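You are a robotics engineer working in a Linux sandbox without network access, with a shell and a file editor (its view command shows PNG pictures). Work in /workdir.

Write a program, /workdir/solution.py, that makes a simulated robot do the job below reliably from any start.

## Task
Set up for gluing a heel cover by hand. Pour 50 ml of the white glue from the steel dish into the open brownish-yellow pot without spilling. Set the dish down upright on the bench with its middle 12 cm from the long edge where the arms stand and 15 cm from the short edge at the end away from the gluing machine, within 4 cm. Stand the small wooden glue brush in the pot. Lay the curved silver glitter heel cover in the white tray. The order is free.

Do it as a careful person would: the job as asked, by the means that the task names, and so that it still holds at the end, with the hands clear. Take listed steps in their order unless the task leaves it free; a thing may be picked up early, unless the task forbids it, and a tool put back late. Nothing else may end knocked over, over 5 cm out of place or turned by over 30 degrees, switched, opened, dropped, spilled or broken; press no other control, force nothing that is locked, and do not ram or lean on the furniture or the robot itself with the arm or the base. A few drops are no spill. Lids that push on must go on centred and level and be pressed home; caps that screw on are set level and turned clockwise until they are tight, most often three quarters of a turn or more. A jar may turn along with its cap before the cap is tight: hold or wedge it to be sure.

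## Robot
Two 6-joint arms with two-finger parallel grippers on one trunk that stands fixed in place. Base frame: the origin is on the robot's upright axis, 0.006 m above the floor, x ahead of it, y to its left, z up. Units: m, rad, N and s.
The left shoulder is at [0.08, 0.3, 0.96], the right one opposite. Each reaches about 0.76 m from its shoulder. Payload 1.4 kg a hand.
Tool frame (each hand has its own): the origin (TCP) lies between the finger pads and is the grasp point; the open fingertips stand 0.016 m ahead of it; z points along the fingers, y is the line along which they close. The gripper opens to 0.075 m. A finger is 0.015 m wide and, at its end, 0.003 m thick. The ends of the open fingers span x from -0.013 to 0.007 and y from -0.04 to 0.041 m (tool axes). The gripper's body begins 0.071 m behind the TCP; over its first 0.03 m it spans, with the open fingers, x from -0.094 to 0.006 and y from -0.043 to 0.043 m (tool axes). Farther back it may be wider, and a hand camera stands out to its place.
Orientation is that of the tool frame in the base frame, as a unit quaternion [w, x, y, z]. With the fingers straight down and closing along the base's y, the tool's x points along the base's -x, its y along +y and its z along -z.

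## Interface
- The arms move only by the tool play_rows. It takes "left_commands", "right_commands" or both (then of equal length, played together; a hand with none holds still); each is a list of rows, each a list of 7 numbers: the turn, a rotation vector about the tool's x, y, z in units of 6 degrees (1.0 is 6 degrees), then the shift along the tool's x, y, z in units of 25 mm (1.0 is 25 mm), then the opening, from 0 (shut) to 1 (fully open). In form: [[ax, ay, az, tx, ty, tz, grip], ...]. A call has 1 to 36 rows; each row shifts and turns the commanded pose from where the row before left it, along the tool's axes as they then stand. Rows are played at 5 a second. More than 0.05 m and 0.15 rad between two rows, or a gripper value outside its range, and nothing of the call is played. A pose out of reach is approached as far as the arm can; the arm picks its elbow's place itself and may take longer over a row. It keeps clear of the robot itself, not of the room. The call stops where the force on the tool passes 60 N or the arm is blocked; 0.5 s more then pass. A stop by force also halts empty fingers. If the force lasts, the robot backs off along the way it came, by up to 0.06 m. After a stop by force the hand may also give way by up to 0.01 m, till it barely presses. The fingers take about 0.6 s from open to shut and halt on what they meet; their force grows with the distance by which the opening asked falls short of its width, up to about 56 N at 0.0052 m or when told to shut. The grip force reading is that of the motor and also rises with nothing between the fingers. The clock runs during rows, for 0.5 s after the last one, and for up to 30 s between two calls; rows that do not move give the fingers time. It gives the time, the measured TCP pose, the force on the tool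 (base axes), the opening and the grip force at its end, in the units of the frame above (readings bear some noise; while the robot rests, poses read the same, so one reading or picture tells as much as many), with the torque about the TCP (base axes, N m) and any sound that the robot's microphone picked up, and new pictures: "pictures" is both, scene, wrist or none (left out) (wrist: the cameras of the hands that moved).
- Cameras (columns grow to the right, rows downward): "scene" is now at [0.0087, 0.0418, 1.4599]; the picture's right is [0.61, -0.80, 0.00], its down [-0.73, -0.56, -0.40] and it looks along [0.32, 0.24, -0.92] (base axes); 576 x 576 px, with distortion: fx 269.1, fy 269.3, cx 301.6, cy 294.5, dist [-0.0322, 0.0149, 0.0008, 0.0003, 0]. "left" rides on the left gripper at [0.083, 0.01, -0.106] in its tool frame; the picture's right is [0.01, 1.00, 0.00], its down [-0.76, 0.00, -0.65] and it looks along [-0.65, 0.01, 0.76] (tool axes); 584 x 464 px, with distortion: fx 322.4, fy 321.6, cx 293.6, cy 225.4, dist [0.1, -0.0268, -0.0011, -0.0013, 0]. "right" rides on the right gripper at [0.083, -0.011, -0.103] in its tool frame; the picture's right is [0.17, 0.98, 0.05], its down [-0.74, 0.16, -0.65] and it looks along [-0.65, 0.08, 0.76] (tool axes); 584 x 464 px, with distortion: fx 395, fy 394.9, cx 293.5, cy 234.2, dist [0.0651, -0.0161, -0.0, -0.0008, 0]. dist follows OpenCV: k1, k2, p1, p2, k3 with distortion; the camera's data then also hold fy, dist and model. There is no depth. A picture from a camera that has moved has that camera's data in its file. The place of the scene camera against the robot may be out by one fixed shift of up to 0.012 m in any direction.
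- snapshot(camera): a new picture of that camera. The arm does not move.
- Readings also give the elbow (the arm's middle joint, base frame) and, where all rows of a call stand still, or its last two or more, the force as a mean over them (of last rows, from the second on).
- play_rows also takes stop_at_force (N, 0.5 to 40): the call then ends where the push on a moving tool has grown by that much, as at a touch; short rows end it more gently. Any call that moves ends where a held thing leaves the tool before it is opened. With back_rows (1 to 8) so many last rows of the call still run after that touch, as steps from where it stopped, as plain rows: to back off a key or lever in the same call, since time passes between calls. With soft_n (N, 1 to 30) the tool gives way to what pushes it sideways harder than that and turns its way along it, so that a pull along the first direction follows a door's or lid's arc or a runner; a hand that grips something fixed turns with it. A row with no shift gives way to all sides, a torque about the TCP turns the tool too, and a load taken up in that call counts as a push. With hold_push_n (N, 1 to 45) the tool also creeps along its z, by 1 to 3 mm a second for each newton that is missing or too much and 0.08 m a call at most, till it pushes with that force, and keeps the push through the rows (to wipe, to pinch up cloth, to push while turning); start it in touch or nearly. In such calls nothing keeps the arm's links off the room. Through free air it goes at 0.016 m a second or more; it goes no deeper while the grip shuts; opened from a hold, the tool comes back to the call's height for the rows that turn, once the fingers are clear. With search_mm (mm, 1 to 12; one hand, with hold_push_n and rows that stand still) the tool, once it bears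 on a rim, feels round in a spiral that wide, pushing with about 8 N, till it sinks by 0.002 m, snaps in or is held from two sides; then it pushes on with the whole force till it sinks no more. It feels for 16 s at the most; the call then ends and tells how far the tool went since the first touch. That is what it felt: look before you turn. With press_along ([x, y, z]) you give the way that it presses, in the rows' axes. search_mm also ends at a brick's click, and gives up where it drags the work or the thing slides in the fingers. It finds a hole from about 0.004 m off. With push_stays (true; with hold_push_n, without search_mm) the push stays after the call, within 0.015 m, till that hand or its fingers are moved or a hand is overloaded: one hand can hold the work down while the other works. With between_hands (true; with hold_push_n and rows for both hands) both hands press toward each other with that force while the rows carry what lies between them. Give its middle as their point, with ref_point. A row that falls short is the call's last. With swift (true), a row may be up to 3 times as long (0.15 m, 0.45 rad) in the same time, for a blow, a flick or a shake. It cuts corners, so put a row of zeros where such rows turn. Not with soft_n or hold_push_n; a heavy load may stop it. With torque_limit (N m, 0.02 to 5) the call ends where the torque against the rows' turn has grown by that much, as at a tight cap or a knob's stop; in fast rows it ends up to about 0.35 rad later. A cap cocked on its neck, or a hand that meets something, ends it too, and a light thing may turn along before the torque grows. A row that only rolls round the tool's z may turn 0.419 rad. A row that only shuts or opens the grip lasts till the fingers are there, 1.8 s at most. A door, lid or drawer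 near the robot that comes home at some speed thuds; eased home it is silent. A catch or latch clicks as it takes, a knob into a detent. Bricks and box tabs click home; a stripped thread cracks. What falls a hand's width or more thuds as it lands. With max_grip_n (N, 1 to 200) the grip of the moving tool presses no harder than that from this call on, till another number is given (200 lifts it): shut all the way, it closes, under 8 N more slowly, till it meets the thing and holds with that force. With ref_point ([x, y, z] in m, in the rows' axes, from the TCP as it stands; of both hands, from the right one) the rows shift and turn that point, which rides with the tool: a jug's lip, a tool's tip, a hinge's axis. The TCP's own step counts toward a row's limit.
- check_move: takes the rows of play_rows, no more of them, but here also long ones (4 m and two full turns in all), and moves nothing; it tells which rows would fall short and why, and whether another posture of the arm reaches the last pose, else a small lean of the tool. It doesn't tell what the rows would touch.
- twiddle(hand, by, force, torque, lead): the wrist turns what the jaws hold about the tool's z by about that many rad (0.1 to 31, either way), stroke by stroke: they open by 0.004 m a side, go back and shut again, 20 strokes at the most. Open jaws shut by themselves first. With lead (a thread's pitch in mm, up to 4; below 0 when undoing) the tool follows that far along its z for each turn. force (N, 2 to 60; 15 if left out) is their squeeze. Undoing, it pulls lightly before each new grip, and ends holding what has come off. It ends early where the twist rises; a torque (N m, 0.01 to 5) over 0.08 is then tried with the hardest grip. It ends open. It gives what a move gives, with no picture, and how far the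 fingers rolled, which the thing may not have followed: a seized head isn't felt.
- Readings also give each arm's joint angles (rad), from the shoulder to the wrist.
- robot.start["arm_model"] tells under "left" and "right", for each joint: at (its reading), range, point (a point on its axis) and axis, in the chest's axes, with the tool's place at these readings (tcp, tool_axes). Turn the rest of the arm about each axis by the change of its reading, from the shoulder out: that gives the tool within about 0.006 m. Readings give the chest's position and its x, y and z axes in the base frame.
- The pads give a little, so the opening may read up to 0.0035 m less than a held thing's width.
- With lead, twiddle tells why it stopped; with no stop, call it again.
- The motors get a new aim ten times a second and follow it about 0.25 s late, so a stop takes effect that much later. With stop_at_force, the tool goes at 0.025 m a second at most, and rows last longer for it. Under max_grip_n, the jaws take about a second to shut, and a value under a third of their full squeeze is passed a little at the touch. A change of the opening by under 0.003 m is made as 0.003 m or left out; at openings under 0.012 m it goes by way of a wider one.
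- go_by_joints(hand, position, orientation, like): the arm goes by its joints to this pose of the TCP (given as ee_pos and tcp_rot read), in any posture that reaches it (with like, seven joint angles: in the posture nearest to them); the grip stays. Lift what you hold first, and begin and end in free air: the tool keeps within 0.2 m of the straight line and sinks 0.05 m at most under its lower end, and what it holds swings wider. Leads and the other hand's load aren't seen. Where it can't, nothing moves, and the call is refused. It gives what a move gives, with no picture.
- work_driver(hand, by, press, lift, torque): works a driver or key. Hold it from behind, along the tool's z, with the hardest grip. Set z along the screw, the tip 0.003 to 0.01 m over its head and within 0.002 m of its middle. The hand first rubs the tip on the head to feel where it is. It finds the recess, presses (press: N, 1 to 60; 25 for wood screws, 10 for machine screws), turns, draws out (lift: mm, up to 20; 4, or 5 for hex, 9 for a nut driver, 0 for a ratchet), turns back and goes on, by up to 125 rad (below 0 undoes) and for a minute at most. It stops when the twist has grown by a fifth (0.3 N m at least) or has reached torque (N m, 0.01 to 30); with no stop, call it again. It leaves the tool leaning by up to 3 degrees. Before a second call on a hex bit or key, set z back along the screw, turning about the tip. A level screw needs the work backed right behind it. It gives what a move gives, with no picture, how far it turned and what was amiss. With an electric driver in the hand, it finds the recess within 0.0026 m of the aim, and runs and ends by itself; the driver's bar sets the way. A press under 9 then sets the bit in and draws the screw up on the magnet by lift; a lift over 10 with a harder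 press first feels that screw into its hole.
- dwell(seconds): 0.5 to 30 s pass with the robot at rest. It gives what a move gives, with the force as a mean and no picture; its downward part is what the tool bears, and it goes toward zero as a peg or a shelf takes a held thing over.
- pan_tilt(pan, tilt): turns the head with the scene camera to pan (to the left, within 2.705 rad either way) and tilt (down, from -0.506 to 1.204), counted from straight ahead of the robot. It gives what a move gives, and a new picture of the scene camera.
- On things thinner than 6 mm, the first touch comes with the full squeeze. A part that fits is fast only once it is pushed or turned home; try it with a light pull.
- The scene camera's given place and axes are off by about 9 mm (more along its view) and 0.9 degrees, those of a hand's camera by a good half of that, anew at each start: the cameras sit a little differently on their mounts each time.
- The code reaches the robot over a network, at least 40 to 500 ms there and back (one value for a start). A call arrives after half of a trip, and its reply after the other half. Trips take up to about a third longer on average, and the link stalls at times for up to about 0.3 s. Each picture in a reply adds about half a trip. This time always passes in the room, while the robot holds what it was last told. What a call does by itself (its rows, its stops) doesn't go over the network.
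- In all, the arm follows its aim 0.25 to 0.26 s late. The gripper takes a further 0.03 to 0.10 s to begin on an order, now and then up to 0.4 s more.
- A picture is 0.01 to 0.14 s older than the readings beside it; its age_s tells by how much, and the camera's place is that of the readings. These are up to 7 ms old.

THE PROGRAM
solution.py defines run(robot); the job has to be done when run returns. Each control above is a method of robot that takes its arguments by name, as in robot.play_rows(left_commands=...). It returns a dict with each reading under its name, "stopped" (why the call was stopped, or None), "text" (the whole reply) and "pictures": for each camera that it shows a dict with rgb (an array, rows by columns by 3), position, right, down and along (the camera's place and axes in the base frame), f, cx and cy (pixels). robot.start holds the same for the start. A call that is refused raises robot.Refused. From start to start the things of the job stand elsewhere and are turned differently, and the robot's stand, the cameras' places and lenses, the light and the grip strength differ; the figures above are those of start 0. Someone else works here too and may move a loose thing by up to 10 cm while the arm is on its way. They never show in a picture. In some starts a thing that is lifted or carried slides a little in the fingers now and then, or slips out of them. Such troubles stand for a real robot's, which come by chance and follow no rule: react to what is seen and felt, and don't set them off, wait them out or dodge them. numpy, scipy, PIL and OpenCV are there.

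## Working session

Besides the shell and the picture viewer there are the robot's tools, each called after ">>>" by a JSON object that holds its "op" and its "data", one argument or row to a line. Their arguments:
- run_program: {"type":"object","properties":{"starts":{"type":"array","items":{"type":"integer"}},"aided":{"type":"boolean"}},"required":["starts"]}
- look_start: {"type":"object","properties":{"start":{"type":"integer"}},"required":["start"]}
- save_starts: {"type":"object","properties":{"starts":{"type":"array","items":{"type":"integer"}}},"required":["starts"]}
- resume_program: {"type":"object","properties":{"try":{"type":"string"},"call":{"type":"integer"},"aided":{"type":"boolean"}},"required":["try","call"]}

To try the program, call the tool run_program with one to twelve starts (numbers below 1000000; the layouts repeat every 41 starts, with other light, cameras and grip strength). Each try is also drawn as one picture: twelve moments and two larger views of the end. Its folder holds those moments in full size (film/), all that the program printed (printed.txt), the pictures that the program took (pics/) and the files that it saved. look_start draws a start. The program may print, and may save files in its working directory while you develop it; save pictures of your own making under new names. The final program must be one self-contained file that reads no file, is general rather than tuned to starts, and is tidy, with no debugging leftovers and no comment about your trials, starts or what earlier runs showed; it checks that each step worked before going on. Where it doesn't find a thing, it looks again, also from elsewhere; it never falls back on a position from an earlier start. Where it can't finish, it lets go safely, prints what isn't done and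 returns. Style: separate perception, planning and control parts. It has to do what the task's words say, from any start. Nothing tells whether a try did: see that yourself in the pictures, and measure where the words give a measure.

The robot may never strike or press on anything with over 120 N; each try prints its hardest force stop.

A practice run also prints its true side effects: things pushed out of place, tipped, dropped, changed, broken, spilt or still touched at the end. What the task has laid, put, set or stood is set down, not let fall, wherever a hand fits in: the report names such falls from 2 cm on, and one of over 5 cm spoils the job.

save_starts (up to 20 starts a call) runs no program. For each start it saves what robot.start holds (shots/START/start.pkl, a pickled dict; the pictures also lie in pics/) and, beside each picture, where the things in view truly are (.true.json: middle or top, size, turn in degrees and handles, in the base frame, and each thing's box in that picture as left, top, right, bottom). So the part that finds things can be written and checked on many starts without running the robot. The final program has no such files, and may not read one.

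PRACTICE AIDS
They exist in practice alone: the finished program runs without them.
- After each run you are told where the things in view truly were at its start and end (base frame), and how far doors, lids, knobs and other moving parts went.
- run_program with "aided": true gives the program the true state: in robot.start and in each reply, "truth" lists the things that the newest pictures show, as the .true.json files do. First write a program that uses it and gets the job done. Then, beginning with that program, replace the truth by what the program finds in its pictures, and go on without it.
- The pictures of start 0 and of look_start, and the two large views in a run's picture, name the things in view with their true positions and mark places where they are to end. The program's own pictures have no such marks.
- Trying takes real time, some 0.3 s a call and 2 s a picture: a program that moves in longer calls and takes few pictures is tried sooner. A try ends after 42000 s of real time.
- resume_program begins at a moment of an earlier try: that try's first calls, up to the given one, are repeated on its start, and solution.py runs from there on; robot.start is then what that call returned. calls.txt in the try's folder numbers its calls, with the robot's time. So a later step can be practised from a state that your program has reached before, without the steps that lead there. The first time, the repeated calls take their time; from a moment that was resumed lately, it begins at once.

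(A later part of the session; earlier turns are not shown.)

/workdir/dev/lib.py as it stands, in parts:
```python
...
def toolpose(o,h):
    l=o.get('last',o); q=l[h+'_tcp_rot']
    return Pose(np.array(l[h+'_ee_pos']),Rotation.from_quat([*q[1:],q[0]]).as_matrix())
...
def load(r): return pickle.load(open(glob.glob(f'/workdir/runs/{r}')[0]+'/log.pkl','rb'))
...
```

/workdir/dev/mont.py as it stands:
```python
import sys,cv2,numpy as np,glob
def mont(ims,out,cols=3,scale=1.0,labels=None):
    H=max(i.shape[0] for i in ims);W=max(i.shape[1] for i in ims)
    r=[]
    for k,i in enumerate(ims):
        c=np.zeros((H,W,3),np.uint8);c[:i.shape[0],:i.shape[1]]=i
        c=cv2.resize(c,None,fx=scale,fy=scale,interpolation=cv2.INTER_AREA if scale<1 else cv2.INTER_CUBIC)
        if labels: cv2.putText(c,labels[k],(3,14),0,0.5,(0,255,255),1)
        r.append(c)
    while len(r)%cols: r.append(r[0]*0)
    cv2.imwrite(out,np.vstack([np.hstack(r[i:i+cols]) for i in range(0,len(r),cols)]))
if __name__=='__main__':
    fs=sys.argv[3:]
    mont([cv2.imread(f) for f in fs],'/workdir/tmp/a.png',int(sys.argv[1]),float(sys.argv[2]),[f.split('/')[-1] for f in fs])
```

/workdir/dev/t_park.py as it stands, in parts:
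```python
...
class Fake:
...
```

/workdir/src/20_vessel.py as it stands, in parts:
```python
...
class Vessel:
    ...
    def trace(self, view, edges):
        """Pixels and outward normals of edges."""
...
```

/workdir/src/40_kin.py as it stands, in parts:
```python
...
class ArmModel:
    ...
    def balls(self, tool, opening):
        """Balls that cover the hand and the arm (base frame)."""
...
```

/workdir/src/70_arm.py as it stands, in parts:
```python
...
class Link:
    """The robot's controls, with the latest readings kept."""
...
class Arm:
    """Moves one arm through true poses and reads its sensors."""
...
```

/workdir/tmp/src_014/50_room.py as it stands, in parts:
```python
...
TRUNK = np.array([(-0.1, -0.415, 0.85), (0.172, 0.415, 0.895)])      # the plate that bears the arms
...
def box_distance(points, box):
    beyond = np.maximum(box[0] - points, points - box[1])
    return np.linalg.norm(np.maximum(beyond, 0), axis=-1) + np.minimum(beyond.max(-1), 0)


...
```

View /workdir/tmp/a.png

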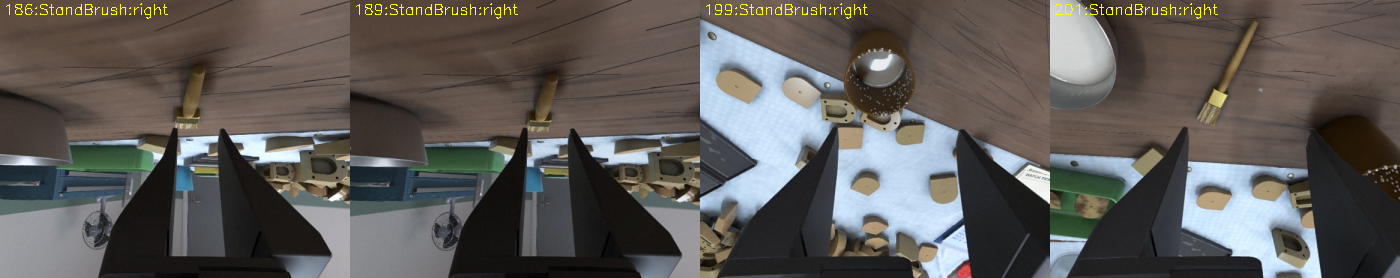

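```bash
cd /workdir/dev; awk '{n=substr($0,2,3)+0} n>=197' ../runs/020_start22/trace.txt | cut -c1-150; cat > t_x.py <<'E'
from lib import *
from t_park import Fake
r='020_start28'
L=load(r); link=Link(Fake(L[0][1])); M=Arm(link,'right').model
for i,(tag,o) in enumerate(L[1:],1):
    if i>238 and o['control']=='play_rows':
        t=toolpose(o,'right'); b=M.balls(t,.026)
        if b[1,0]<.21: print(i,b[1,:3].round(3),o['last']['right_joint angles'],[l[58:150] for l in o['text'].split('\n') if 'reach' in l])
E
python t_x.py | head -14
```

```text
[197  322.5] ===== standing the brush in the pot
[199  325.1] note pot [ 0.425 -0.098  0.795] d 0.25 sup 0.71 err None [ 1.4 -1.5]
[201  327.7] note brush [ 0.374 -0.259  0.753] d 0.25 yaw -17  1.01/0.83 1.01/0.83 err None 
[201  327.7] plan_brush (0.18, 46, False) 0.6s
[204  332.6] note brush [ 0.386 -0.257  0.753] d 0.19 yaw -16  1.00/0.70 1.00/0.70 err None 
[206  334.5] note brush [ 0.387 -0.259  0.753] d 0.19 yaw -16  1.01/0.66 1.01/0.66 err None 
[211  341.5] touch_down True right lag [0.2 0.1 5.3] z 23.6 Fz 7.6 M -0.07 g 25.5 0.0
[214  343.9] note brush [ 0.369 -0.256  0.753] d 0.17 yaw -16  1.00/0.71 1.00/0.71 err None 
[217  346.8] note brush [ 0.368 -0.254  0.753] d 0.18 yaw -16  1.00/0.71 1.00/0.71 err None 
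[222  354.3] touch_down True right lag [ 0.5 -0.2  5.6] z 14.8 Fz 11.6 M -0.1 g 25.5 0.1
[222  354.3] landed [ 0.   0.  -8.7] [[3.4, -3.4, -4.3], [3.4, -3.4, -4.4], [3.2, -3.2, -4.0], [3.2, -3.2, -4.0]]
[225  357.4] set_grip None right lag [6.4 1.9 5.9] z 15.3 Fz 5.1 M 0.08 g 7.0 54.4
[228  364.2] note pot [ 0.417 -0.099  0.784] d 0.28 sup 0.76 err None [ 0.4 -1.6]
[229  366.2] over pot [-21.7   0.   36.7]
[235  374.5] touch_down False right lag [0.4 0.8 1.1] z 92.7 Fz 1.6 M -0.06 g 7.0 53.2
[239  379.1] set_grip None right lag [-0.3  0.3 -0.8] z 90.8 Fz 0.2 M -0.01 g 25.9 0.0
[242  384.5] note pot [ 0.425 -0.099  0.787] d 0.24 sup 0.67 err None [ 1.4 -1.5]
[242  384.5] changed 0.409
240 [0.189 0.009 0.818] [0.929, 0.618, 0.0, 1.958, 0.963, 2.037, 1.965] []
241 [0.189 0.009 0.811] [0.929, 0.639, 0.0, 1.96, 0.948, 2.037, 1.97] []
242 [0.188 0.007 0.807] [0.929, 0.644, 0.0, 1.972, 0.93, 2.037, 1.97] []
244 [0.188 0.007 0.807] [0.929, 0.644, 0.0, 1.972, 0.93, 2.037, 1.97] [" row 1 (row 1: the arm would meet the robot's body; short by 0.006 m and 0.017 rad)"]
249 [ 0.171 -0.208  0.95 ] [0.515, 0.103, 0.0, 2.276, 0.698, 1.422, 0.185] []
251 [0.189 0.005 0.821] [0.92, 0.597, 0.0, 1.984, 0.955, 2.03, 1.963] []
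252 [0.188 0.004 0.811] [0.92, 0.627, 0.0, 1.984, 0.935, 2.032, 1.965] []
253 [0.189 0.003 0.809] [0.916, 0.635, 0.0, 1.984, 0.927, 2.033, 1.963] []
255 [0.188 0.004 0.808] [0.923, 0.637, 0.0, 1.984, 0.927, 2.037, 1.967] [" row 1 (row 1: the arm would meet the robot's body; short by 0.004 m and 0.017 rad)"]
260 [ 0.168 -0.212  0.951] [0.703, 0.094, 0.0, 2.271, 0.716, 1.583, 0.037] []
262 [0.187 0.014 0.841] [0.939, 0.545, 0.0, 1.969, 0.97, 2.025, 1.957] [" row 17 (row 17: the arm would meet the robot's body; short by 0.022 m and 0.052 rad)"]
264 [0.186 0.012 0.864] [0.937, 0.487, 0.0, 1.946, 1.061, 2.025, 1.955] []
265 [0.186 0.012 0.894] [0.935, 0.429, 0.0, 1.897, 1.171, 2.025, 1.953] []
268 [ 0.175 -0.207  0.95 ] [0.695, 0.122, 0.0, 2.241, 0.714, 1.588, 0.045] []
```

```bash
cd /workdir/dev; export OMP_NUM_THREADS=1; cat > t_x.py <<'E'
from lib import *
from t_park import Fake
best=None
for d in sorted(glob.glob('/workdir/runs/0[12]*/trace.txt')):
    r=d.split('/')[-2]
    L=load(r); link=Link(Fake(L[0][1])); M={h:Arm(link,h).model for h in ('left','right')}
    for i,(tag,o) in enumerate(L[1:],1):
        if o['control']!='play_rows': continue
        h='left' if 'left_commands' in o['args'] else 'right'; b=M[h].balls(toolpose(o,h),o['last'][h+'_grip_width']); g=box_distance(b[:,:3],TRUNK)-b[:,3]
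        if len(g)<22: continue
        if "robot's body" in o['text']: print(r,i,h,(g*1000).round().astype(int), b[-1,:3].round(3),b[0,:3].round(3))
        else: best=g if best is None else np.minimum(best,g)
print('accepted',(best*1000).round().astype(int))
E
python t_x.py; python - <<'E'
import cv2,glob
f=sorted(glob.glob('/workdir/runs/020_start28/film/*')); print([x.split('/')[-1] for x in f])
E
```

```text
020_start28 244 right [ 52  20  35  75  46  68  50  32 109  99 115  96  79 144 186 228 192 159 129 104  89  38] [ 0.254 -0.04   0.921] [ 0.26  -0.063  0.887]
020_start28 255 right [ 52  19  35  74  46  68  50  32 108  99 114  96  79 144 187 229 193 159 129 105  90  39] [ 0.254 -0.044  0.921] [ 0.26  -0.066  0.888]
020_start28 262 right [ 54  -9  29  61  44  69  49  31  97  95 114  95  77 152 198 243 210 179 151 128 111  51] [ 0.252 -0.038  0.953] [ 0.259 -0.059  0.918]
020_start28 270 right [ 56 -11  29  61  45  70  50  31  95  96 114  96  77 155 201 248 216 185 157 134 117  55] [ 0.251 -0.041  0.961] [ 0.258 -0.06   0.926]
020_start28 280 right [ 51  18  33  73  45  67  49  31 107  98 114  95  78 144 186 228 193 159 129 105  89  38] [ 0.253 -0.038  0.923] [ 0.259 -0.061  0.889]
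020_start28 291 right [ 51  22  36  75  46  67  49  31 109  99 113  95  79 143 186 228 192 158 127 103  87  37] [ 0.253 -0.043  0.919] [ 0.259 -0.066  0.886]
accepted [ 47 -12  28  54  43  24  49  30  24  15  11  31  34  45  60  82  85  92 102  74  27  17]
['00_0s.png', '01_30s.png', '02_54s.png', '03_87s.png', '04_112s.png', '05_146s.png', '06_177s.png', '07_226s.png', '08_279s.png', '09_349s.png', '10_434s.png', '11_525s.png']
```

```bash
cd /workdir && wc -l src/*.py && cat src/00_head.py && cat dev/build.sh dev/ed.py
```

```text
   142 src/00_head.py
   141 src/10_view.py
   304 src/20_vessel.py
   257 src/30_flat.py
   135 src/40_kin.py
   150 src/50_room.py
   327 src/60_plans.py
   180 src/70_arm.py
   205 src/80_scene.py
   431 src/90_job.py
  2272 total
"""Sets up a bench for gluing a heel cover.

The right hand lays the cover in the tray, pours 50 ml of glue from the dish
into the pot, sets the dish down by the bench's corner and stands the brush in
the pot.  The head camera finds things roughly, the hand cameras measure them.

Parts: geometry, perception, planning, control, and the job that joins them.
"""
import copy
import itertools
import math
from collections import namedtuple
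from contextlib import suppress
from math import radians

import cv2
import numpy as np
from scipy.optimize import brentq, least_squares, minimize
from scipy.spatial.transform import Rotation

# What the task asks for (ml, m).
POUR_ML = 50.0
POUR_SHORT = 4.0        # more is poured if it falls shorter
GOAL_FROM_FRONT = 0.12
GOAL_FROM_END = 0.15

# Nominal shapes (m); their common scale is measured.
Shape = namedtuple("Shape", "name top foot height wall depth")
DISH = Shape("dish", top=0.0512, foot=0.0385, height=0.0415, wall=0.001, depth=0.039)
POT = Shape("pot", top=0.0365, foot=0.0335, height=0.0860, wall=0.002, depth=0.082)
GLUE_HEAD = 0.0028      # how high glue stands over a lip without running
TRAY_SIZE = np.array([0.170, 0.100, 0.030])
BRUSH_LENGTH = 0.115
BRUSH_RADIUS = 0.005
BENCH_HEIGHT = 0.75     # a first guess only
STRIP_WIDTH = 0.267     # bare wood between the bench's front edge and the mat

FULL_OPENING = 0.075


class Trouble(Exception):
    """A step could not be done as planned."""


class PastMending(Trouble):
    """Another try wouldn't help."""


class Moved(Trouble):
    """A thing is no longer where the plan has it."""


# =============================================================================
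# Geometry
# =============================================================================
UP = np.array([0.0, 0.0, 1.0])
FLAT = np.array([1.0, 1.0, 0.0])
FINGERS_DOWN = np.diag([-1.0, 1.0, -1.0])


def unit(v):
    return np.asarray(v, float) / np.linalg.norm(v, axis=-1, keepdims=True)


def turn(vector):
    """Rotation matrix of a rotation vector."""
    return cv2.Rodrigues(np.asarray(vector, float))[0]


def turn_vector(matrix):
    return Rotation.from_matrix(matrix).as_rotvec()


def turn_x(angle):
    return turn([angle, 0, 0])


def turn_y(angle):
    return turn([0, angle, 0])


def turn_z(angle):
    return turn([0, 0, angle])


def angle_between(a, b):
    return math.atan2(np.linalg.norm(np.cross(a, b)), np.dot(a, b))


def turn_onto(a, b):
    """The least rotation that takes direction a to direction b."""
    axis = np.cross(a, b)
    return turn(axis / max(np.linalg.norm(axis), 1e-12) * angle_between(a, b))


def heading(angle):
    return np.array([math.cos(angle), math.sin(angle), 0.0])


def bearing(v):
    return math.atan2(v[1], v[0])


def apart(a, b):
    """Horizontal distance."""
    return math.hypot(a[0] - b[0], a[1] - b[1])


class Pose(namedtuple("Pose", "p R")):
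    """A place and a set of axes."""

    def __matmul__(self, other):
        return Pose(self.p + self.R @ other.p, self.R @ other.R)

    def inverse(self):
        return Pose(-self.R.T @ self.p, self.R.T)

    def to_world(self, points):
        return np.asarray(points, float) @ self.R.T + self.p

    def to_local(self, points):
        return (np.asarray(points, float) - self.p) @ self.R

    def shifted(self, by):
        return Pose(self.p + by, self.R)

    def raised(self, by):
        return Pose(self.p + UP * by, self.R)

    def turned(self, rotation, about):
        return Pose(about + rotation @ (self.p - about), rotation @ self.R)

    def toward(self, other, share):
        return Pose(self.p + (other.p - self.p) * share,
                    self.R @ turn(turn_vector(self.R.T @ other.R) * share))

    def gap(self, other):
        """Distance and angle to another pose."""
        cosine = (np.trace(self.R.T @ other.R) - 1) / 2
        return np.linalg.norm(other.p - self.p), math.acos(min(1.0, max(-1.0, cosine)))


#!/bin/bash
cd /workdir; cat src/[0-9]*.py > solution.py
for f in "$@"; do cat dev/$f >> solution.py; done
python -m py_compile solution.py && wc -l solution.py

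def sub(path, old, new, count=1):
    path='/workdir/'+path; s=open(path).read(); assert old in s,(path,old); open(path,'w').write(s.replace(old,new,count))
def between(path, a, b, new):
    path='/workdir/'+path; s=open(path).read(); i=s.index(a); j=s.index(b,i) if b else len(s); open(path,'w').write(s[:i]+new+s[j:])
H,W,V,F,K,R,P,A,S,J=('src/'+n+'.py' for n in ('00_head','10_view','20_vessel','30_flat','40_kin','50_room','60_plans','70_arm','80_scene','90_job'))
```

```bash
cd /workdir && sed -n 1,420p src/90_job.py
```

```text
def required(plan, what):
    if plan is None:
        raise Trouble(f"no way to {what}")
    return plan


class Step:
    """A part of the job.  `do` begins by looking, so that it can be tried again after any mishap."""

    words = ""
    tries = 6

    def __init__(self, work):
        self.work, self.arm = work, work.hand

    def do(self):
        raise NotImplementedError

    def put_back(self):
        raise NotImplementedError

    def attempt(self):
        """Do the step, and return what kept it from being done, if anything did."""
        for _ in range(self.tries):
            try:
                return self.do()
            except Exception as error:      # whatever went wrong, the hand has to be freed safely
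                trouble = error
                self.recover()
            if self.arm.holds or isinstance(trouble, PastMending):
                break
        return trouble

    def recover(self):
        """Put down what the hand still holds, and take it clear."""
        for _ in range(2):
            with suppress(Trouble):
                if self.arm.holds:
                    self.put_back()
                self.arm.load = NO_LOAD
                self.withdraw()

    def withdraw(self):
        arm = self.arm
        rise = self.work.bench.z + 0.12 - arm.goal.p[2]
        if rise > 0.01:
            arm.follow(lifted(arm.model, self.work.room(arm, BRUSH), arm.goal, rise) or arm.goal.raised(0.03))


class LookRound(Step):
    words = "finding the bench, the dish and the pot"
    tries = 3

    def do(self):
        with suppress(Trouble):     # what is missing is looked for again when it is needed
            self.work.survey(THINGS)
        self.work.calibrate()

    def recover(self):
        """The hands are empty and clear of the bench."""


class LayCover(Step):
    words = "laying the heel cover in the tray"

    def do(self):
        work = self.work
        arm = self.arm = self.choose_arm()
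        if self.lies_in_tray():
            return
        work.inspect(arm, COVER)
        plan = required(self.plan(arm), "take the cover to the tray")
        self.pick_up(plan)
        self.let_down(*self.bring_over_tray(plan))
        if not self.lies_in_tray():
            raise Trouble("the cover doesn't show in the tray")

    def plan(self, arm):
        work = self.work
        cover, tray = work.locate(COVER), work.locate(TRAY)
        return plan_cover(arm.model, work.room(arm, partner_rests=True), cover, tray)

    def choose_arm(self):
        work = self.work
        plans = {arm: self.plan(arm) for arm in (work.hand, work.other)}
        best = cheapest([plan and (plan.cost + 0.3 * (arm is not self.arm), arm) for arm, plan in plans.items()])
        arm = best[1] if best else self.arm
        if arm is work.other and not arm.model.offset.any():
            work.watch_pot()
        work.rest(work.partner(arm))
        return arm

    def lies_in_tray(self):
        view = self.work.inspect(self.arm, TRAY)
        return cover_share(view, self.work.places[TRAY], self.work.bench.scale) > 0.1

    def pick_up(self, plan):
        work, arm = self.work, self.arm
        arm.grip = FOLD_OPENING
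        arm.travel(work.room(arm), plan.grasp.raised(0.045))
        above = lifted(arm.model, work.room(arm), plan.grasp, FOLD_LIFT)
        grasp = work.land_at(arm, COVER, plan.grasp)
        self.origin = grasp, above
        arm.press_evenly(FOLD_PRESS)
        arm.set_grip(0.0, step=0.01)
        arm.follow(grasp.raised(0.02), above, speed=0.08)
        if not arm.holds:
            raise Trouble("the cover slides away under the fingers")
        arm.load = FOLD_LOAD

    def bring_over_tray(self, plan):
        """Hold the cover over the tray; return the pose for letting go and one clear above it."""
        work, arm = self.work, self.arm
        confirmed = False
        for _ in range(4):
            tray, room = work.places[TRAY], work.room(arm)
            release = required(plan_laying(arm.model, room, tray, plan.flip, plan.pitch), "reach into the tray")[1]
            above = lifted(arm.model, room, release, FOLD_LIFT, FOLD_LOAD)
            arm.travel(room, above)
            try:
                return work.home_in(arm, TRAY, release, lambda pose: pose.shifted(0.7 * (above.p - release.p))), above
            except Moved:
                if confirmed:       # the cover merely hides too much of it
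                    work.places[TRAY] = tray
                    return release, above
            arm.follow(above)
            work.inspect(arm, TRAY)
            confirmed = apart(tray.p, work.places[TRAY].p) < 0.015
        raise Trouble("the tray keeps moving")

    def let_down(self, release, above):
        arm = self.arm
        if not arm.holds:
            raise Trouble("the cover has slipped out of the fingers")
        arm.touch_down(release, 0.01)
        arm.follow(arm.goal.raised(0.006))
        arm.set_grip(laying_opening(release), step=0.022)
        arm.load = NO_LOAD
        arm.follow(above, speed=0.08)

    def put_back(self):
        self.withdraw()
        self.arm.travel(self.work.room(self.arm), self.origin[1])
        self.let_down(*self.origin)


class DishStep(Step):
    """What the steps with the dish have in common."""

    def room(self):
        return self.work.room(self.arm, DISH)

    def pick_up(self, plan_use):
        work, arm = self.work, self.arm
        grasp = required(plan_dish(arm.model, self.room(), work.places[DISH], plan_use), "handle the dish")[1]
        arm.grip = WALL_OPENING
        arm.travel(work.room(arm), backed_off(grasp, 0.07))
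        grasp = work.home_in(arm, DISH, grasp, lambda pose: backed_off(pose, 0.055), lambda pose: backed_off(pose, 0.03))
        arm.follow(grasp, speed=0.04)
        arm.settle(0.0015)
        self.in_hand = work.places[DISH].carried(arm.pose.inverse())
        arm.set_grip(0.0, step=0.007)
        arm.follow(grasp.raised(0.025), speed=0.04)
        arm.settle(0.005)
        self.check_hold()

    def measure_hold(self):
        """See how the dish sits in the fingers."""
        tool = self.arm.pose
        if not self.arm.holds:
            raise Trouble("the dish is not in the hand")
        dish = VesselFinder(self.arm.look()).find_held(self.in_hand.carried(tool), tool.to_world(WALL_POINT), tool.R[:, 1])
        self.in_hand = dish.carried(tool.inverse())

    def check_hold(self):
        self.measure_hold()
        if hold_depth(self.in_hand) < LEAST_HOLD:
            raise Trouble("the dish has slid in the fingers")

    def carry(self, end, check=None):
        """Lift the dish and take it level to a pose, with a check before it goes on its way."""
        path = level_carry(self.arm.model, self.room(), self.in_hand, self.arm.goal, end)
        self.arm.follow(path[0], speed=0.06, spin=0.35)
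        if check:
            check()
        self.arm.follow(path[1:], end, speed=0.07, spin=0.35)

    def set_down(self, spot):
        work, arm = self.work, self.arm

        def release():
            return required(plan_set_down(arm.model, self.room(), self.in_hand, arm.goal, spot), "set the dish down")[1]

        if apart(arm.goal.p, release().p) > 0.015:
            self.carry(release().raised(0.03))
        self.measure_hold()
        arm.touch_down(release(), 0.035)
        work.places[DISH] = self.in_hand.carried(arm.pose).but(axis=UP)
        arm.set_grip(WALL_OPENING, step=0.01)
        arm.follow(backed_off(arm.pose, 0.045), speed=0.05)
        self.withdraw()

    def put_back(self):
        here = self.in_hand.carried(self.arm.goal).p
        for spot in sorted((self.work.bench.goal, self.work.places[DISH].foot), key=lambda spot: apart(spot, here)):
            with suppress(Trouble):
                if self.arm.holds:
                    self.set_down(spot)


class PourGlue(DishStep):
    """The dish is its own measure: its tilt sets how much stays in it, its level tells how much has left."""

    words = "pouring 50 ml of glue into the pot"
    poured = 0.0        # ml in the pot
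    total = None        # ml in the dish and the pot together
    tipped = False      # since the dish's level was last read

    def do(self):
        self.take_stock()
        if self.poured < POUR_ML - POUR_SHORT:
            self.pour_from(self.work.places[DISH], self.total - POUR_ML)
            self.take_stock()
        if self.poured < POUR_ML - POUR_SHORT:
            raise Trouble(f"only about {self.poured:.0f} ml are in the pot")
        if self.poured > POUR_ML + 2 * POUR_SHORT:
            raise PastMending(f"about {self.poured:.0f} ml are in the pot")

    def take_stock(self):
        """Read the level in the standing dish."""
        self.work.rest(self.work.other)
        self.work.inspect(self.arm, DISH)
        content = self.work.places[DISH].content()
        if self.tipped:
            drop = self.total - content
            self.poured = drop + np.clip(self.poured - drop, -4, 4) / 2
        self.total, self.tipped = content + self.poured, False

    def pour_from(self, dish, keep):
        """Take up the dish, pour till so many ml are left in it, and set it down."""
        work, arm = self.work, self.arm
        work.watch_pot()
        eye, most = work.other.model.camera(work.other.pose).p, tilt_keeping(dish, keep - 5)
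        self.pot, self.tilt, self.tilt_error = work.places[POT], 0.0, 0.0

        def plan(in_hand):
            return plan_pour(arm.model, self.room(), in_hand, self.pot, most, eye)

        self.pick_up(plan)
        self.pour = required(plan(self.in_hand), "pour from the dish")
        self.carry(pour_pose(self.in_hand, self.pour, self.pot, 0.0).raised(UNAIMED_RISE), self.check_hold)
        arm.settle()
        self.check_hold()
        try:
            self.line_up(max(tilt_keeping(dish, dish.content()) - radians(10), 0.0))
            self.meter(dish, keep)
        finally:
            if arm.holds:
                self.tip(0.0, spin=0.3, wait=2.0)
        self.set_down(work.bench.goal)

    def line_up(self, tilt):
        """Bring the lip over the pot, at a tilt at which nothing runs yet."""
        self.tip(tilt, spin=0.15, rise=UNAIMED_RISE)
        self.arm.settle()
        if not self.aim(reach=0.045, trust=1.0):
            raise Trouble("the dish doesn't show beside the pot")
        self.tip(tilt, spin=0.15)
        self.arm.settle()
        self.aim()

    def meter(self, dish, keep):
        missing, self.tipped = POUR_ML - self.poured, True
        for spare in [ml for ml in (32, 18, 8) if ml < missing - 5] + [3, 0]:
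            opening = self.arm.opening
            tilt = angle_between(self.arm.pose.R @ self.in_hand.axis, UP) + self.tilt_error
            self.tip(self.tilt + max(tilt_keeping(dish, keep + spare) - tilt, 0), spin=0.06, wait=1.0 if spare else 3.0)
            self.poured = POUR_ML - spare
            if opening - self.arm.opening > 0.0006:
                self.check_hold()
            self.aim()

    def tip(self, tilt, spin, wait=0.0, rise=0.0):
        tilts, self.tilt = np.linspace(self.tilt, tilt, 10)[1:], tilt
        self.arm.follow([pour_pose(self.in_hand, self.pour, self.pot, angle).raised(rise) for angle in tilts],
                        speed=0.04, spin=spin, wait=wait)

    def aim(self, reach=0.03, trust=0.6):
        """See the dish and the pot in one picture and learn the arm's errors; return whether the dish shows."""
        pot, dish = self.work.places[POT], self.in_hand.carried(self.arm.pose)
        expected = dish.shifted(pot.p - self.pot.p).but(level=None)
        view = self.work.check_pot(expected.hull(0.006))
        seen = VesselFinder(view).find_afar(expected, reach)
        if seen is None or seen.support < 0.65:
            return False
        self.pot = self.pot.shifted(trust * (expected.p - seen.p))
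        tilt = angle_between(dish.axis, UP)
        read = self.tipped and read_tilt(view, seen.but(axis=dish.axis))
        if read and read > radians(31):     # before that, too little of the floor is bare
            self.tilt_error += 0.7 * np.clip(read - tilt - self.tilt_error, -0.04, 0.12)
        return True


class PlaceDish(DishStep):
    words = "setting the dish down by the bench's corner"

    def do(self):
        self.work.rest(self.work.other)
        if not self.stands_at_goal():
            self.pick_up(lambda in_hand: (0.0,))
            self.set_down(self.work.bench.goal)
            if not self.stands_at_goal():
                raise Trouble("the dish stands too far from its place")

    def stands_at_goal(self):
        self.work.inspect(self.arm, DISH)
        return apart(self.work.places[DISH].p, self.work.bench.goal) < 0.03


class StandBrush(Step):
    words = "standing the brush in the pot"

    def do(self):
        work = self.work
        work.rest(work.other)
        before = self.look_into_pot()
        self.fetch()
        self.stand()
        work.rest(work.other)
        if changed_share(before, self.look_into_pot()) < 0.02:
            del work.places[BRUSH]
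            raise Trouble("the brush doesn't show in the pot")

    def look_into_pot(self):
        return VesselFinder(self.work.inspect(self.arm, POT)).opening(self.work.places[POT])

    def fetch(self):
        work, arm = self.work, self.arm
        for _ in range(3):
            work.inspect(arm, BRUSH)
            plan = required(plan_brush(arm.model, work.room(arm, BRUSH), work.places[BRUSH], work.places[POT]),
                            "take the brush to the pot")
            self.pick_up(plan.grasp)
            if plan.stopover is None:
                return
            self.lay_down(plan.stopover)
        raise Trouble("no hold on the brush lets it be stood up")

    def pick_up(self, planned):
        work, arm = self.work, self.arm
        arm.grip = BRUSH_OPENING
        arm.travel(work.room(arm), planned.raised(0.04))
        above = lifted(arm.model, work.room(arm, BRUSH), planned, BRUSH_LIFT)
        grasp = work.land_at(arm, BRUSH, planned)
        along = work.places[BRUSH].R[:, 0]      # across it, the fingers centre the brush themselves
        self.origin = grasp.shifted(along * (along @ (arm.pose.p - grasp.p)))
        self.in_hand = self.origin.inverse() @ work.places[BRUSH]
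        arm.set_grip(0.0, step=0.013)
        if not 0.003 < arm.opening < 0.014:
            arm.set_grip(BRUSH_OPENING)
            raise Trouble("the fingers missed the brush")
        del work.places[BRUSH]
        arm.load = brush_load(self.in_hand, work.bench.scale)
        arm.follow(above, speed=0.08)

    def lay_down(self, release):
        work, arm = self.work, self.arm
        arm.travel(work.room(arm), release.raised(0.04))
        arm.touch_down(release, 0.025)
        work.places[BRUSH], arm.load = arm.pose @ self.in_hand, NO_LOAD
        arm.set_grip(BRUSH_OPENING, step=0.013)
        self.withdraw()

    def bring_over_pot(self):
        """Hold the brush upright over the pot, as seen from just beside; return the pose for letting go."""
        work, arm = self.work, self.arm
        for _ in range(4):
            pot, room = work.places[POT], work.room(arm)
            release = required(plan_standing(arm.model, room, pot, self.in_hand), "stand the brush up")[1]
            arm.travel(room, plan_glance(arm.model, room, over_rim(release, pot), arm.load))
            arm.settle(0.003)
            if not work.sight(arm, POT):
                work.inspect(arm, POT)
            if apart(pot.p, work.places[POT].p) < 0.015:
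                release = release.shifted(work.places[POT].p - pot.p)
                arm.travel(work.room(arm), over_rim(release, pot))
                return release
        raise Trouble("the pot keeps moving")

    def stand(self):
        work, arm = self.work, self.arm
        doubted = None
        for _ in range(3):
            release, pot = self.bring_over_pot(), work.places[POT]
            arm.settle(0.003)
            arm.follow(release.raised(0.03), speed=0.06)
            seen = VesselFinder(arm.look()).find(pot, 0.015)
            if seen and apart(seen.p, pot.p) < 0.015 or doubted and apart(doubted.p, pot.p) < 0.01:
                return self.let_go(release)
            doubted = pot
            arm.follow(over_rim(release, pot), speed=0.06)
        raise Trouble("the pot keeps moving")

    def let_go(self, release):
        arm = self.arm
        if not arm.holds:
            raise Trouble("the brush has slipped out of the fingers")
        arm.touch_down(release, 0.002)
        arm.set_grip(BRUSH_OPENING, step=0.009)
        arm.load = NO_LOAD
        arm.follow(release.shifted(UP * 0.025 - release.R[:, 2] * 0.04), speed=0.06)
        self.work.places[BRUSH] = release @ self.in_hand

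    def put_back(self):
        arm, pot = self.arm, self.work.places[POT]
        rise = pot.centre[2] + BRUSH_LENGTH - arm.goal.p[2]
        if rise > 0 and apart(arm.goal.p, pot.p) < 0.06:
            arm.follow(arm.goal.raised(rise), speed=0.05)
        self.lay_down(self.origin)
```

```bash
cd /workdir && sed -n 420,440p src/90_job.py; cat src/80_scene.py src/70_arm.py
```

```text
def run(robot):
    work = Workplace(robot)
    lost = LookRound(work).attempt()
    for step in (LayCover(work), PourGlue(work), PlaceDish(work), StandBrush(work)):
        trouble = lost or ("a hand is not free" if work.hand.holds or work.other.holds else step.attempt())
        print(f"Not done: {step.words}: {trouble}." if trouble else f"Done: {step.words}.")
    for arm in (work.other, work.hand):
        with suppress(Trouble):
            if not arm.holds:
                work.rest(arm)
# =============================================================================
# The job
# =============================================================================
THINGS = (DISH, POT, COVER, BRUSH, TRAY)
HEAD_TURNS = [(-0.2, 1.0), (-0.55, 0.9), (0.2, 1.1)]     # pan and tilt
# How large each thing is, and from how far a hand's camera looks at it.
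LOOKS = {DISH: (0.06, 0.21), POT: (0.065, 0.24), COVER: (0.08, 0.27), BRUSH: (0.065, 0.25), TRAY: (0.09, 0.34)}


class Workplace:
    """Keeps what is known of the bench and its things, and looks to keep it true."""

    def __init__(self, robot):
        self.link = Link(robot)
        self.hand, self.other = Arm(self.link, "right"), Arm(self.link, "left")
        self.bench = None
        self.places = {}                    # a Vessel or a Pose for each thing that is on the bench
        self.head_shift = np.zeros(3)       # brings the head camera into line with the hand's

    def partner(self, arm):
        return self.other if arm is self.hand else self.hand

    def room(self, arm, *without, partner_rests=False):
        """What an arm has to keep clear of."""
        still = self.partner(arm)
        balls = still.model.balls(plan_rest(still.model) if partner_rests else still.pose, still.opening)
        as_read = balls + np.r_[arm.model.offset - still.model.offset, 0]       # the robot's own guard goes by these
        places = {thing: place for thing, place in self.places.items() if thing not in without}
        return Room(self.bench, places, np.vstack([balls, as_read]))

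    def rest(self, arm):
        if arm.goal.gap(plan_rest(arm.model))[0] > 0.03:
            arm.travel(self.room(arm), plan_rest(arm.model))

    def head_view(self, pan, tilt):
        view = View(self.link.call("pan_tilt", pan=pan, tilt=tilt)["pictures"]["scene"])
        view.hide(box_corners(TRUNK))
        view.hide_balls(np.vstack([self.hand.balls, self.other.balls]))
        view.pose = view.pose.shifted(self.head_shift)
        return view

    def find(self, view, thing, anywhere=False):
        """Where a view shows a thing, or None."""
        known = None if anywhere else self.places.get(thing)
        if isinstance(thing, Pattern):
            return find_flat(view, self.bench, thing, known)
        close = known and VesselFinder(view).find_again(known)
        return close if close and close.support > 0.65 else find_vessel(view, self.bench, thing, known and known.p)

    def note(self, view, thing, place):
        """Keep a place; a vessel stands upright, and on the bench if its size tells its distance badly."""
        if isinstance(place, Vessel):
            place = place.but(axis=UP)
            if np.linalg.norm(place.centre - view.pose.p) > 0.6:
                place.centre = view.at_height(place.centre, self.bench.z + place.height)
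        self.places[thing] = place

    def sight(self, arm, thing):
        """Look for a thing from where a hand is, and return the view if it is there.

        A vessel also serves as a plumb line for the arm.
        """
        view = arm.look(calibrate=True)
        place = self.find(view, thing)
        if place is None:
            return None
        if isinstance(place, Vessel):
            if angle_between(place.axis, UP) > radians(12):
                return None
            place = place.carried(view.pose.inverse())
            arm.model.learn_upright(arm.pose, view.pose.R @ place.axis)
            view.pose = arm.model.camera(arm.pose)
            place = place.carried(view.pose)
        self.note(view, thing, place)
        return view

    def face(self, arm, target, radius, distance):
        if not arm.holds:
            arm.grip = FULL_OPENING
        arm.travel(self.room(arm), plan_look(arm.model, self.room(arm), target, radius, distance))

    def inspect(self, arm, thing, distance=None):
        """Measure a thing's place with a hand's camera, and return the view."""
        radius, usual = LOOKS[thing]
        for _ in range(3):
            expected = self.locate(thing).p
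            self.face(arm, expected, radius, distance or usual)
            view = self.sight(arm, thing)
            if view and apart(expected, self.places[thing].p) < 0.15 * (distance or usual):
                return view
            if view is None:
                self.face(arm, expected, radius + 0.06, 0.42)
                if not self.sight(arm, thing):
                    self.survey([thing])
        raise Trouble(f"the {thing.name} can't be made out from close by")

    def locate(self, thing):
        if thing not in self.places:
            self.survey([thing])
        return self.places[thing]

    def survey(self, things):
        """Find things with the head camera, or else with the hands' cameras along the bench."""
        self.rest(self.other)
        self.rest(self.hand)
        missing = list(things)
        for view in self.overviews():
            for thing in list(missing):
                place = self.find(view, thing, anywhere=True)
                if place is not None:
                    self.note(view, thing, place)
                    missing.remove(thing)
            if not missing:
                return
        raise Trouble(f"the {missing[0].name} is not to be found")

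    def overviews(self):
        for pan, tilt in HEAD_TURNS:
            view = self.head_view(pan, tilt)
            self.bench = self.bench or find_bench(view)
            if self.bench:
                yield view
        if self.bench is None:
            raise Trouble("the bench is not to be found")
        for arm, along in ((self.other, (-0.65, -0.8)), (self.hand, (-0.5, -0.25))):
            for x in along:
                with suppress(Trouble):
                    self.face(arm, self.bench.frame.to_world([x, 0.13, 0]), 0.06, 0.42)
                yield arm.look()
            self.rest(arm)

    def calibrate(self):
        """Measure the workplace's size, and the head camera's error, by two looks at the dish."""
        hand, rough, pot, sights = self.hand, self.locate(DISH), self.locate(POT), []
        for distance in (0.42, 0.21):
            view = self.inspect(hand, DISH, distance)
            sights.append((hand.read_pose, self.places[DISH].centre - view.pose.p))
        far, near = (hand.model.camera(hand.model.as_true(pose)).p for pose, _ in sights)
        apparent = sights[0][1] - sights[1][1]
        size = np.clip((near - far) @ apparent / (apparent @ apparent), 0.95, 1.05)
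        weight = 0.4 if np.linalg.norm(near - far - apparent) < 0.035 else 0.0      # else it was moved meanwhile
        scale = self.bench.scale * size ** weight
        dish = self.places.pop(DISH).rescaled(scale, near)
        shift = dish.foot - rough.foot
        self.head_shift = shift if np.linalg.norm(shift) < 0.05 else shift * UP
        self.bench = Bench(self.bench.frame.shifted(self.head_shift), scale)
        self.places = {thing: place.shifted(self.head_shift) for thing, place in self.places.items()}
        self.places.update({DISH: dish, POT: pot.shifted(self.head_shift).but(scale=scale)})

    def home_in(self, arm, thing, goal, *stages):
        """Near a goal at a thing by stages, looking at each, and return the goal as corrected."""
        for stage in stages:
            for _ in range(4):
                arm.follow(stage(goal))
                arm.settle(0.003)
                before = self.places[thing]
                if not self.sight(arm, thing) or apart(before.p, self.places[thing].p) > 0.03:
                    raise Moved(f"the {thing.name} is not where it was")
                now = self.places[thing]
                goal = now @ before.inverse() @ goal if isinstance(now, Pose) else goal.shifted(now.p - before.p)
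                if goal.gap(arm.pose)[1] > 0.35:
                    raise Moved(f"the {thing.name} has turned")
                if np.linalg.norm(now.p - before.p) < 0.005:
                    break
        return goal

    def land_at(self, arm, thing, grasp):
        """Set the fingertips on the bench at a flat thing; what they feel corrects the arm's height."""
        for _ in range(3):
            grasp = self.home_in(arm, thing, grasp, lambda pose: pose.raised(0.03))
            if not arm.touch_down(grasp, 0.03):
                raise Trouble("the fingers don't find the bench")
            error = arm.pose.p[2] - grasp.p[2]
            arm.model.offset = arm.model.offset - UP * error
            if abs(error) < 0.005:
                break
        return grasp

    def watch_pot(self):
        """Measure the pot, have the other hand watch it, and bring what the two see into line."""
        hand, other = self.hand, self.other
        self.inspect(hand, POT)
        known = self.places[POT]
        other.grip = FULL_OPENING
        other.travel(self.room(other), plan_watch(other.model, self.room(other), known))
        if not self.sight(other, POT):
            raise Moved("the pot doesn't show to the other hand")
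        error, self.places[POT] = known.p - self.places[POT].p, known
        if np.linalg.norm(error) > 0.025 and (not self.sight(hand, POT) or apart(known.p, self.places[POT].p) > 0.01):
            raise Moved("the pot is not where it was")
        other.model.offset = other.model.offset + error
        self.places[POT] = known

    def check_pot(self, in_front):
        """A view from the watching hand, in which the pot has to stand where it stood."""
        view, known = self.other.look(), self.places[POT]
        view.hide_balls(self.hand.balls)
        clear = copy.deepcopy(view)
        clear.hide(in_front)
        if VesselFinder(clear).support(known) < 0.58:
            self.note(view, POT, find_vessel(view, self.bench, POT, known.p) or known)
            raise Moved("the pot is not where it was")
        return view


# =============================================================================
# Control
# =============================================================================
ROW_TIME, ROW_TURN, ROW_SHIFT, MOST_ROWS = 0.2, radians(6), 0.025, 36
BEARING_LAG = 0.012     # friction alone doesn't hold a hand so far above its command


class Link:
    """The robot's controls, with the latest readings kept."""

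    def __init__(self, robot):
        self.robot, self.readings = robot, dict(robot.start)

    def call(self, control, **arguments):
        try:
            reply = getattr(self.robot, control)(**arguments)
        except self.robot.Refused as refusal:
            raise Trouble(f"the robot refused {control}: {refusal}") from refusal
        self.readings.update(reply)
        return reply


def paced(poses, speed, spin):
    """One pose a row along a path, easing in and out of the given top speeds."""
    gaps = [a.gap(b) for a, b in zip(poses, poses[1:])]
    times = np.r_[0, np.cumsum([max(distance / speed, angle / spin, 1e-6) for distance, angle in gaps])]
    count = math.ceil(times[-1] / ROW_TIME + 1.0)
    pace = np.minimum(np.minimum(np.arange(count), np.arange(count)[::-1]) * 0.5 + 0.5, 1.0)
    places = np.interp(np.cumsum(pace) / pace.sum() * times[-1], times, np.arange(len(poses)))
    legs = np.minimum(places.astype(int), len(poses) - 2)
    return [poses[leg].toward(poses[leg + 1], place - leg) for leg, place in zip(legs, places)]


class Arm:
    """Moves one arm through true poses and reads its sensors."""

    def __init__(self, link, side):
        self.link, self.side = link, side
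        start = link.readings
        self.aim = self.read_pose           # the commanded pose
        self.trim = np.zeros(3)             # added to commands, against friction and sag
        self.grip = self.opening            # the commanded opening
        self.load = NO_LOAD                 # balls (tool axes) round what hangs from the fingers
        camera = View(start["pictures"].get(side) or link.call("snapshot", camera=side)["pictures"][side])
        camera.pose = self.aim.inverse() @ camera.pose
        self.model = ArmModel(Kinematics(start["arm_model"][side], np.array(start["chest position"])), camera)
        self.camera_shifts = []

    def reading(self, name):
        return self.link.readings[f"{self.side}_{name}"]

    @property
    def read_pose(self):
        return Pose(np.array(self.reading("ee_pos"), float),
                    Rotation.from_quat(np.roll(self.reading("tcp_rot"), -1)).as_matrix())

    @property
    def pose(self):
        return self.model.as_true(self.read_pose)

    @property
    def goal(self):
        """The true pose that was last asked for."""
        return self.model.as_true(self.aim).shifted(-self.trim)

    @property
    def lag(self):
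        """How far the hand stays above the commanded pose."""
        return self.read_pose.p[2] - self.aim.p[2]

    @property
    def opening(self):
        return self.reading("grip_width")

    @property
    def holds(self):
        """Whether the fingers are shut on something."""
        return self.grip == 0 and self.opening > 0.0012

    @property
    def balls(self):
        return self.model.balls(self.pose, self.opening)

    def play(self, aims):
        """Send one row for each commanded pose."""
        for first in range(0, len(aims), MOST_ROWS):
            rows = []
            for aim in aims[first:first + MOST_ROWS]:
                step, self.aim = self.aim.inverse() @ aim, aim
                rows.append(np.r_[turn_vector(step.R) / ROW_TURN, step.p / ROW_SHIFT,
                                  np.clip(self.grip / FULL_OPENING, 0, 1)].tolist())
            reply = self.link.call("play_rows", **{f"{self.side}_commands": rows})
            if reply["stopped"] or "out of reach" in reply["text"]:
                self.stay()
                raise Trouble(f"the {self.side} arm stopped: {reply['stopped'] or 'out of reach'}")

    def stay(self):
        """Make the present pose the commanded one."""
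        self.aim, self.trim = self.read_pose, np.zeros(3)
        with suppress(Trouble):
            self.link.call("go_by_joints", hand=self.side, position=self.reading("ee_pos"),
                           orientation=self.reading("tcp_rot"), like=self.reading("joint angles"))

    def follow(self, *paths, speed=0.1, spin=0.5, wait=0.0):
        """Go along paths (each a pose or a list of poses), slowing down between them."""
        paths = [[path] if isinstance(path, Pose) else path for path in paths]
        for share in (0.7, 0.5, 0.0):
            if min(self.model.slack(pose.shifted(self.trim)) for path in paths for pose in path) < 0.02:
                self.trim = self.trim * share
        aims = [self.aim]
        for path in paths:
            aims += paced([aims[-1]] + [self.model.as_read(pose.shifted(self.trim)) for pose in path], speed, spin)
        if min(map(self.model.kinematics.slack, aims[1:])) < min(self.model.kinematics.slack(self.aim), 0):
            raise Trouble(f"a move is out of the {self.side} arm's reach")
        self.play(aims[1:] + aims[-1:] * round(wait / ROW_TIME))

    def travel(self, room, goal):
        """Go to a pose through free air."""
        route = plan_route(self.model, room, self.goal, goal, max(self.opening, self.grip), self.load)
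        self.trim = np.zeros(3)
        self.follow(route, speed=0.22, spin=0.7)

    def settle(self, within=0.002):
        """Take up what friction and sag have left of the way to the goal."""
        goal = self.goal
        for _ in range(3):
            miss = goal.p - self.pose.p
            trims = [self.trim + share * miss for share in (0.85, 0.4)]
            trims = [t for t in trims if np.linalg.norm(t) < 0.045 and self.model.slack(goal.shifted(t)) > 0.02]
            if np.linalg.norm(miss) < within or not trims:
                return
            self.trim = trims[0]
            self.follow(goal, speed=0.05)

    def touch_down(self, pose, beyond):
        """Sink to a pose, and at most so far beyond it; return whether the hand has come to bear on something."""
        self.follow(pose.raised(0.016), speed=0.05)
        self.settle()
        while self.pose.p[2] > pose.p[2] - beyond:
            height = self.pose.p[2]
            step = np.clip(BEARING_LAG + 0.002 - self.lag, 0.005, min(0.012, height - pose.p[2] + beyond + 0.005))
            self.follow(self.goal.raised(-step), speed=0.025)
            if self.lag > BEARING_LAG and height - self.pose.p[2] < 0.3 * step:
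                self.trim = np.zeros(3)
                self.follow(Pose(self.pose.p - UP * 0.004, pose.R))
                return True
        return False

    def press_evenly(self, depth):
        """Press down, and lean sideways till both fingertips bear alike."""
        self.follow(self.goal.raised(-depth), speed=0.04)
        moments = []
        while len(moments) < 12 and (len(moments) < 3 or abs(np.mean(moments[-3:])) > 0.07):
            moments.append(self.pose.R[:, 0] @ self.reading("moment"))
            lean = turn(self.pose.R[:, 0] * np.clip(0.045 * moments[-1], -0.018, 0.018))
            self.follow(self.goal.turned(lean, self.goal.to_world(FOLD_POINT)))

    def set_grip(self, opening, step=FULL_OPENING):
        """Open or shut the fingers, in steps if it has to be gentle."""
        count = max(1, math.ceil(abs(opening - self.grip) / step))
        for self.grip in np.linspace(self.grip, opening, count + 1)[1:]:
            self.play([self.aim])
        self.play([self.aim])

    def look(self, calibrate=False):
        """A view from the hand's camera, at its true pose and with the hand masked."""
        view = View(self.link.call("snapshot", camera=self.side)["pictures"][self.side])
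        view.pose = self.pose @ self.model.mount
        if calibrate and self.opening > 0.045 and len(self.camera_shifts) < 5:
            shift = camera_offset(view, self.pose, self.opening)
            if shift is not None:
                self.camera_shifts.append(shift)
                self.model.camera_shift = np.median(self.camera_shifts, axis=0)
        view.pose = self.model.camera(self.pose)
        for hull in self.model.hand_hulls(self.opening):
            view.hide(self.pose.to_world(hull))
        view.hide_balls(carried_balls(self.pose, self.load))
        return view
```

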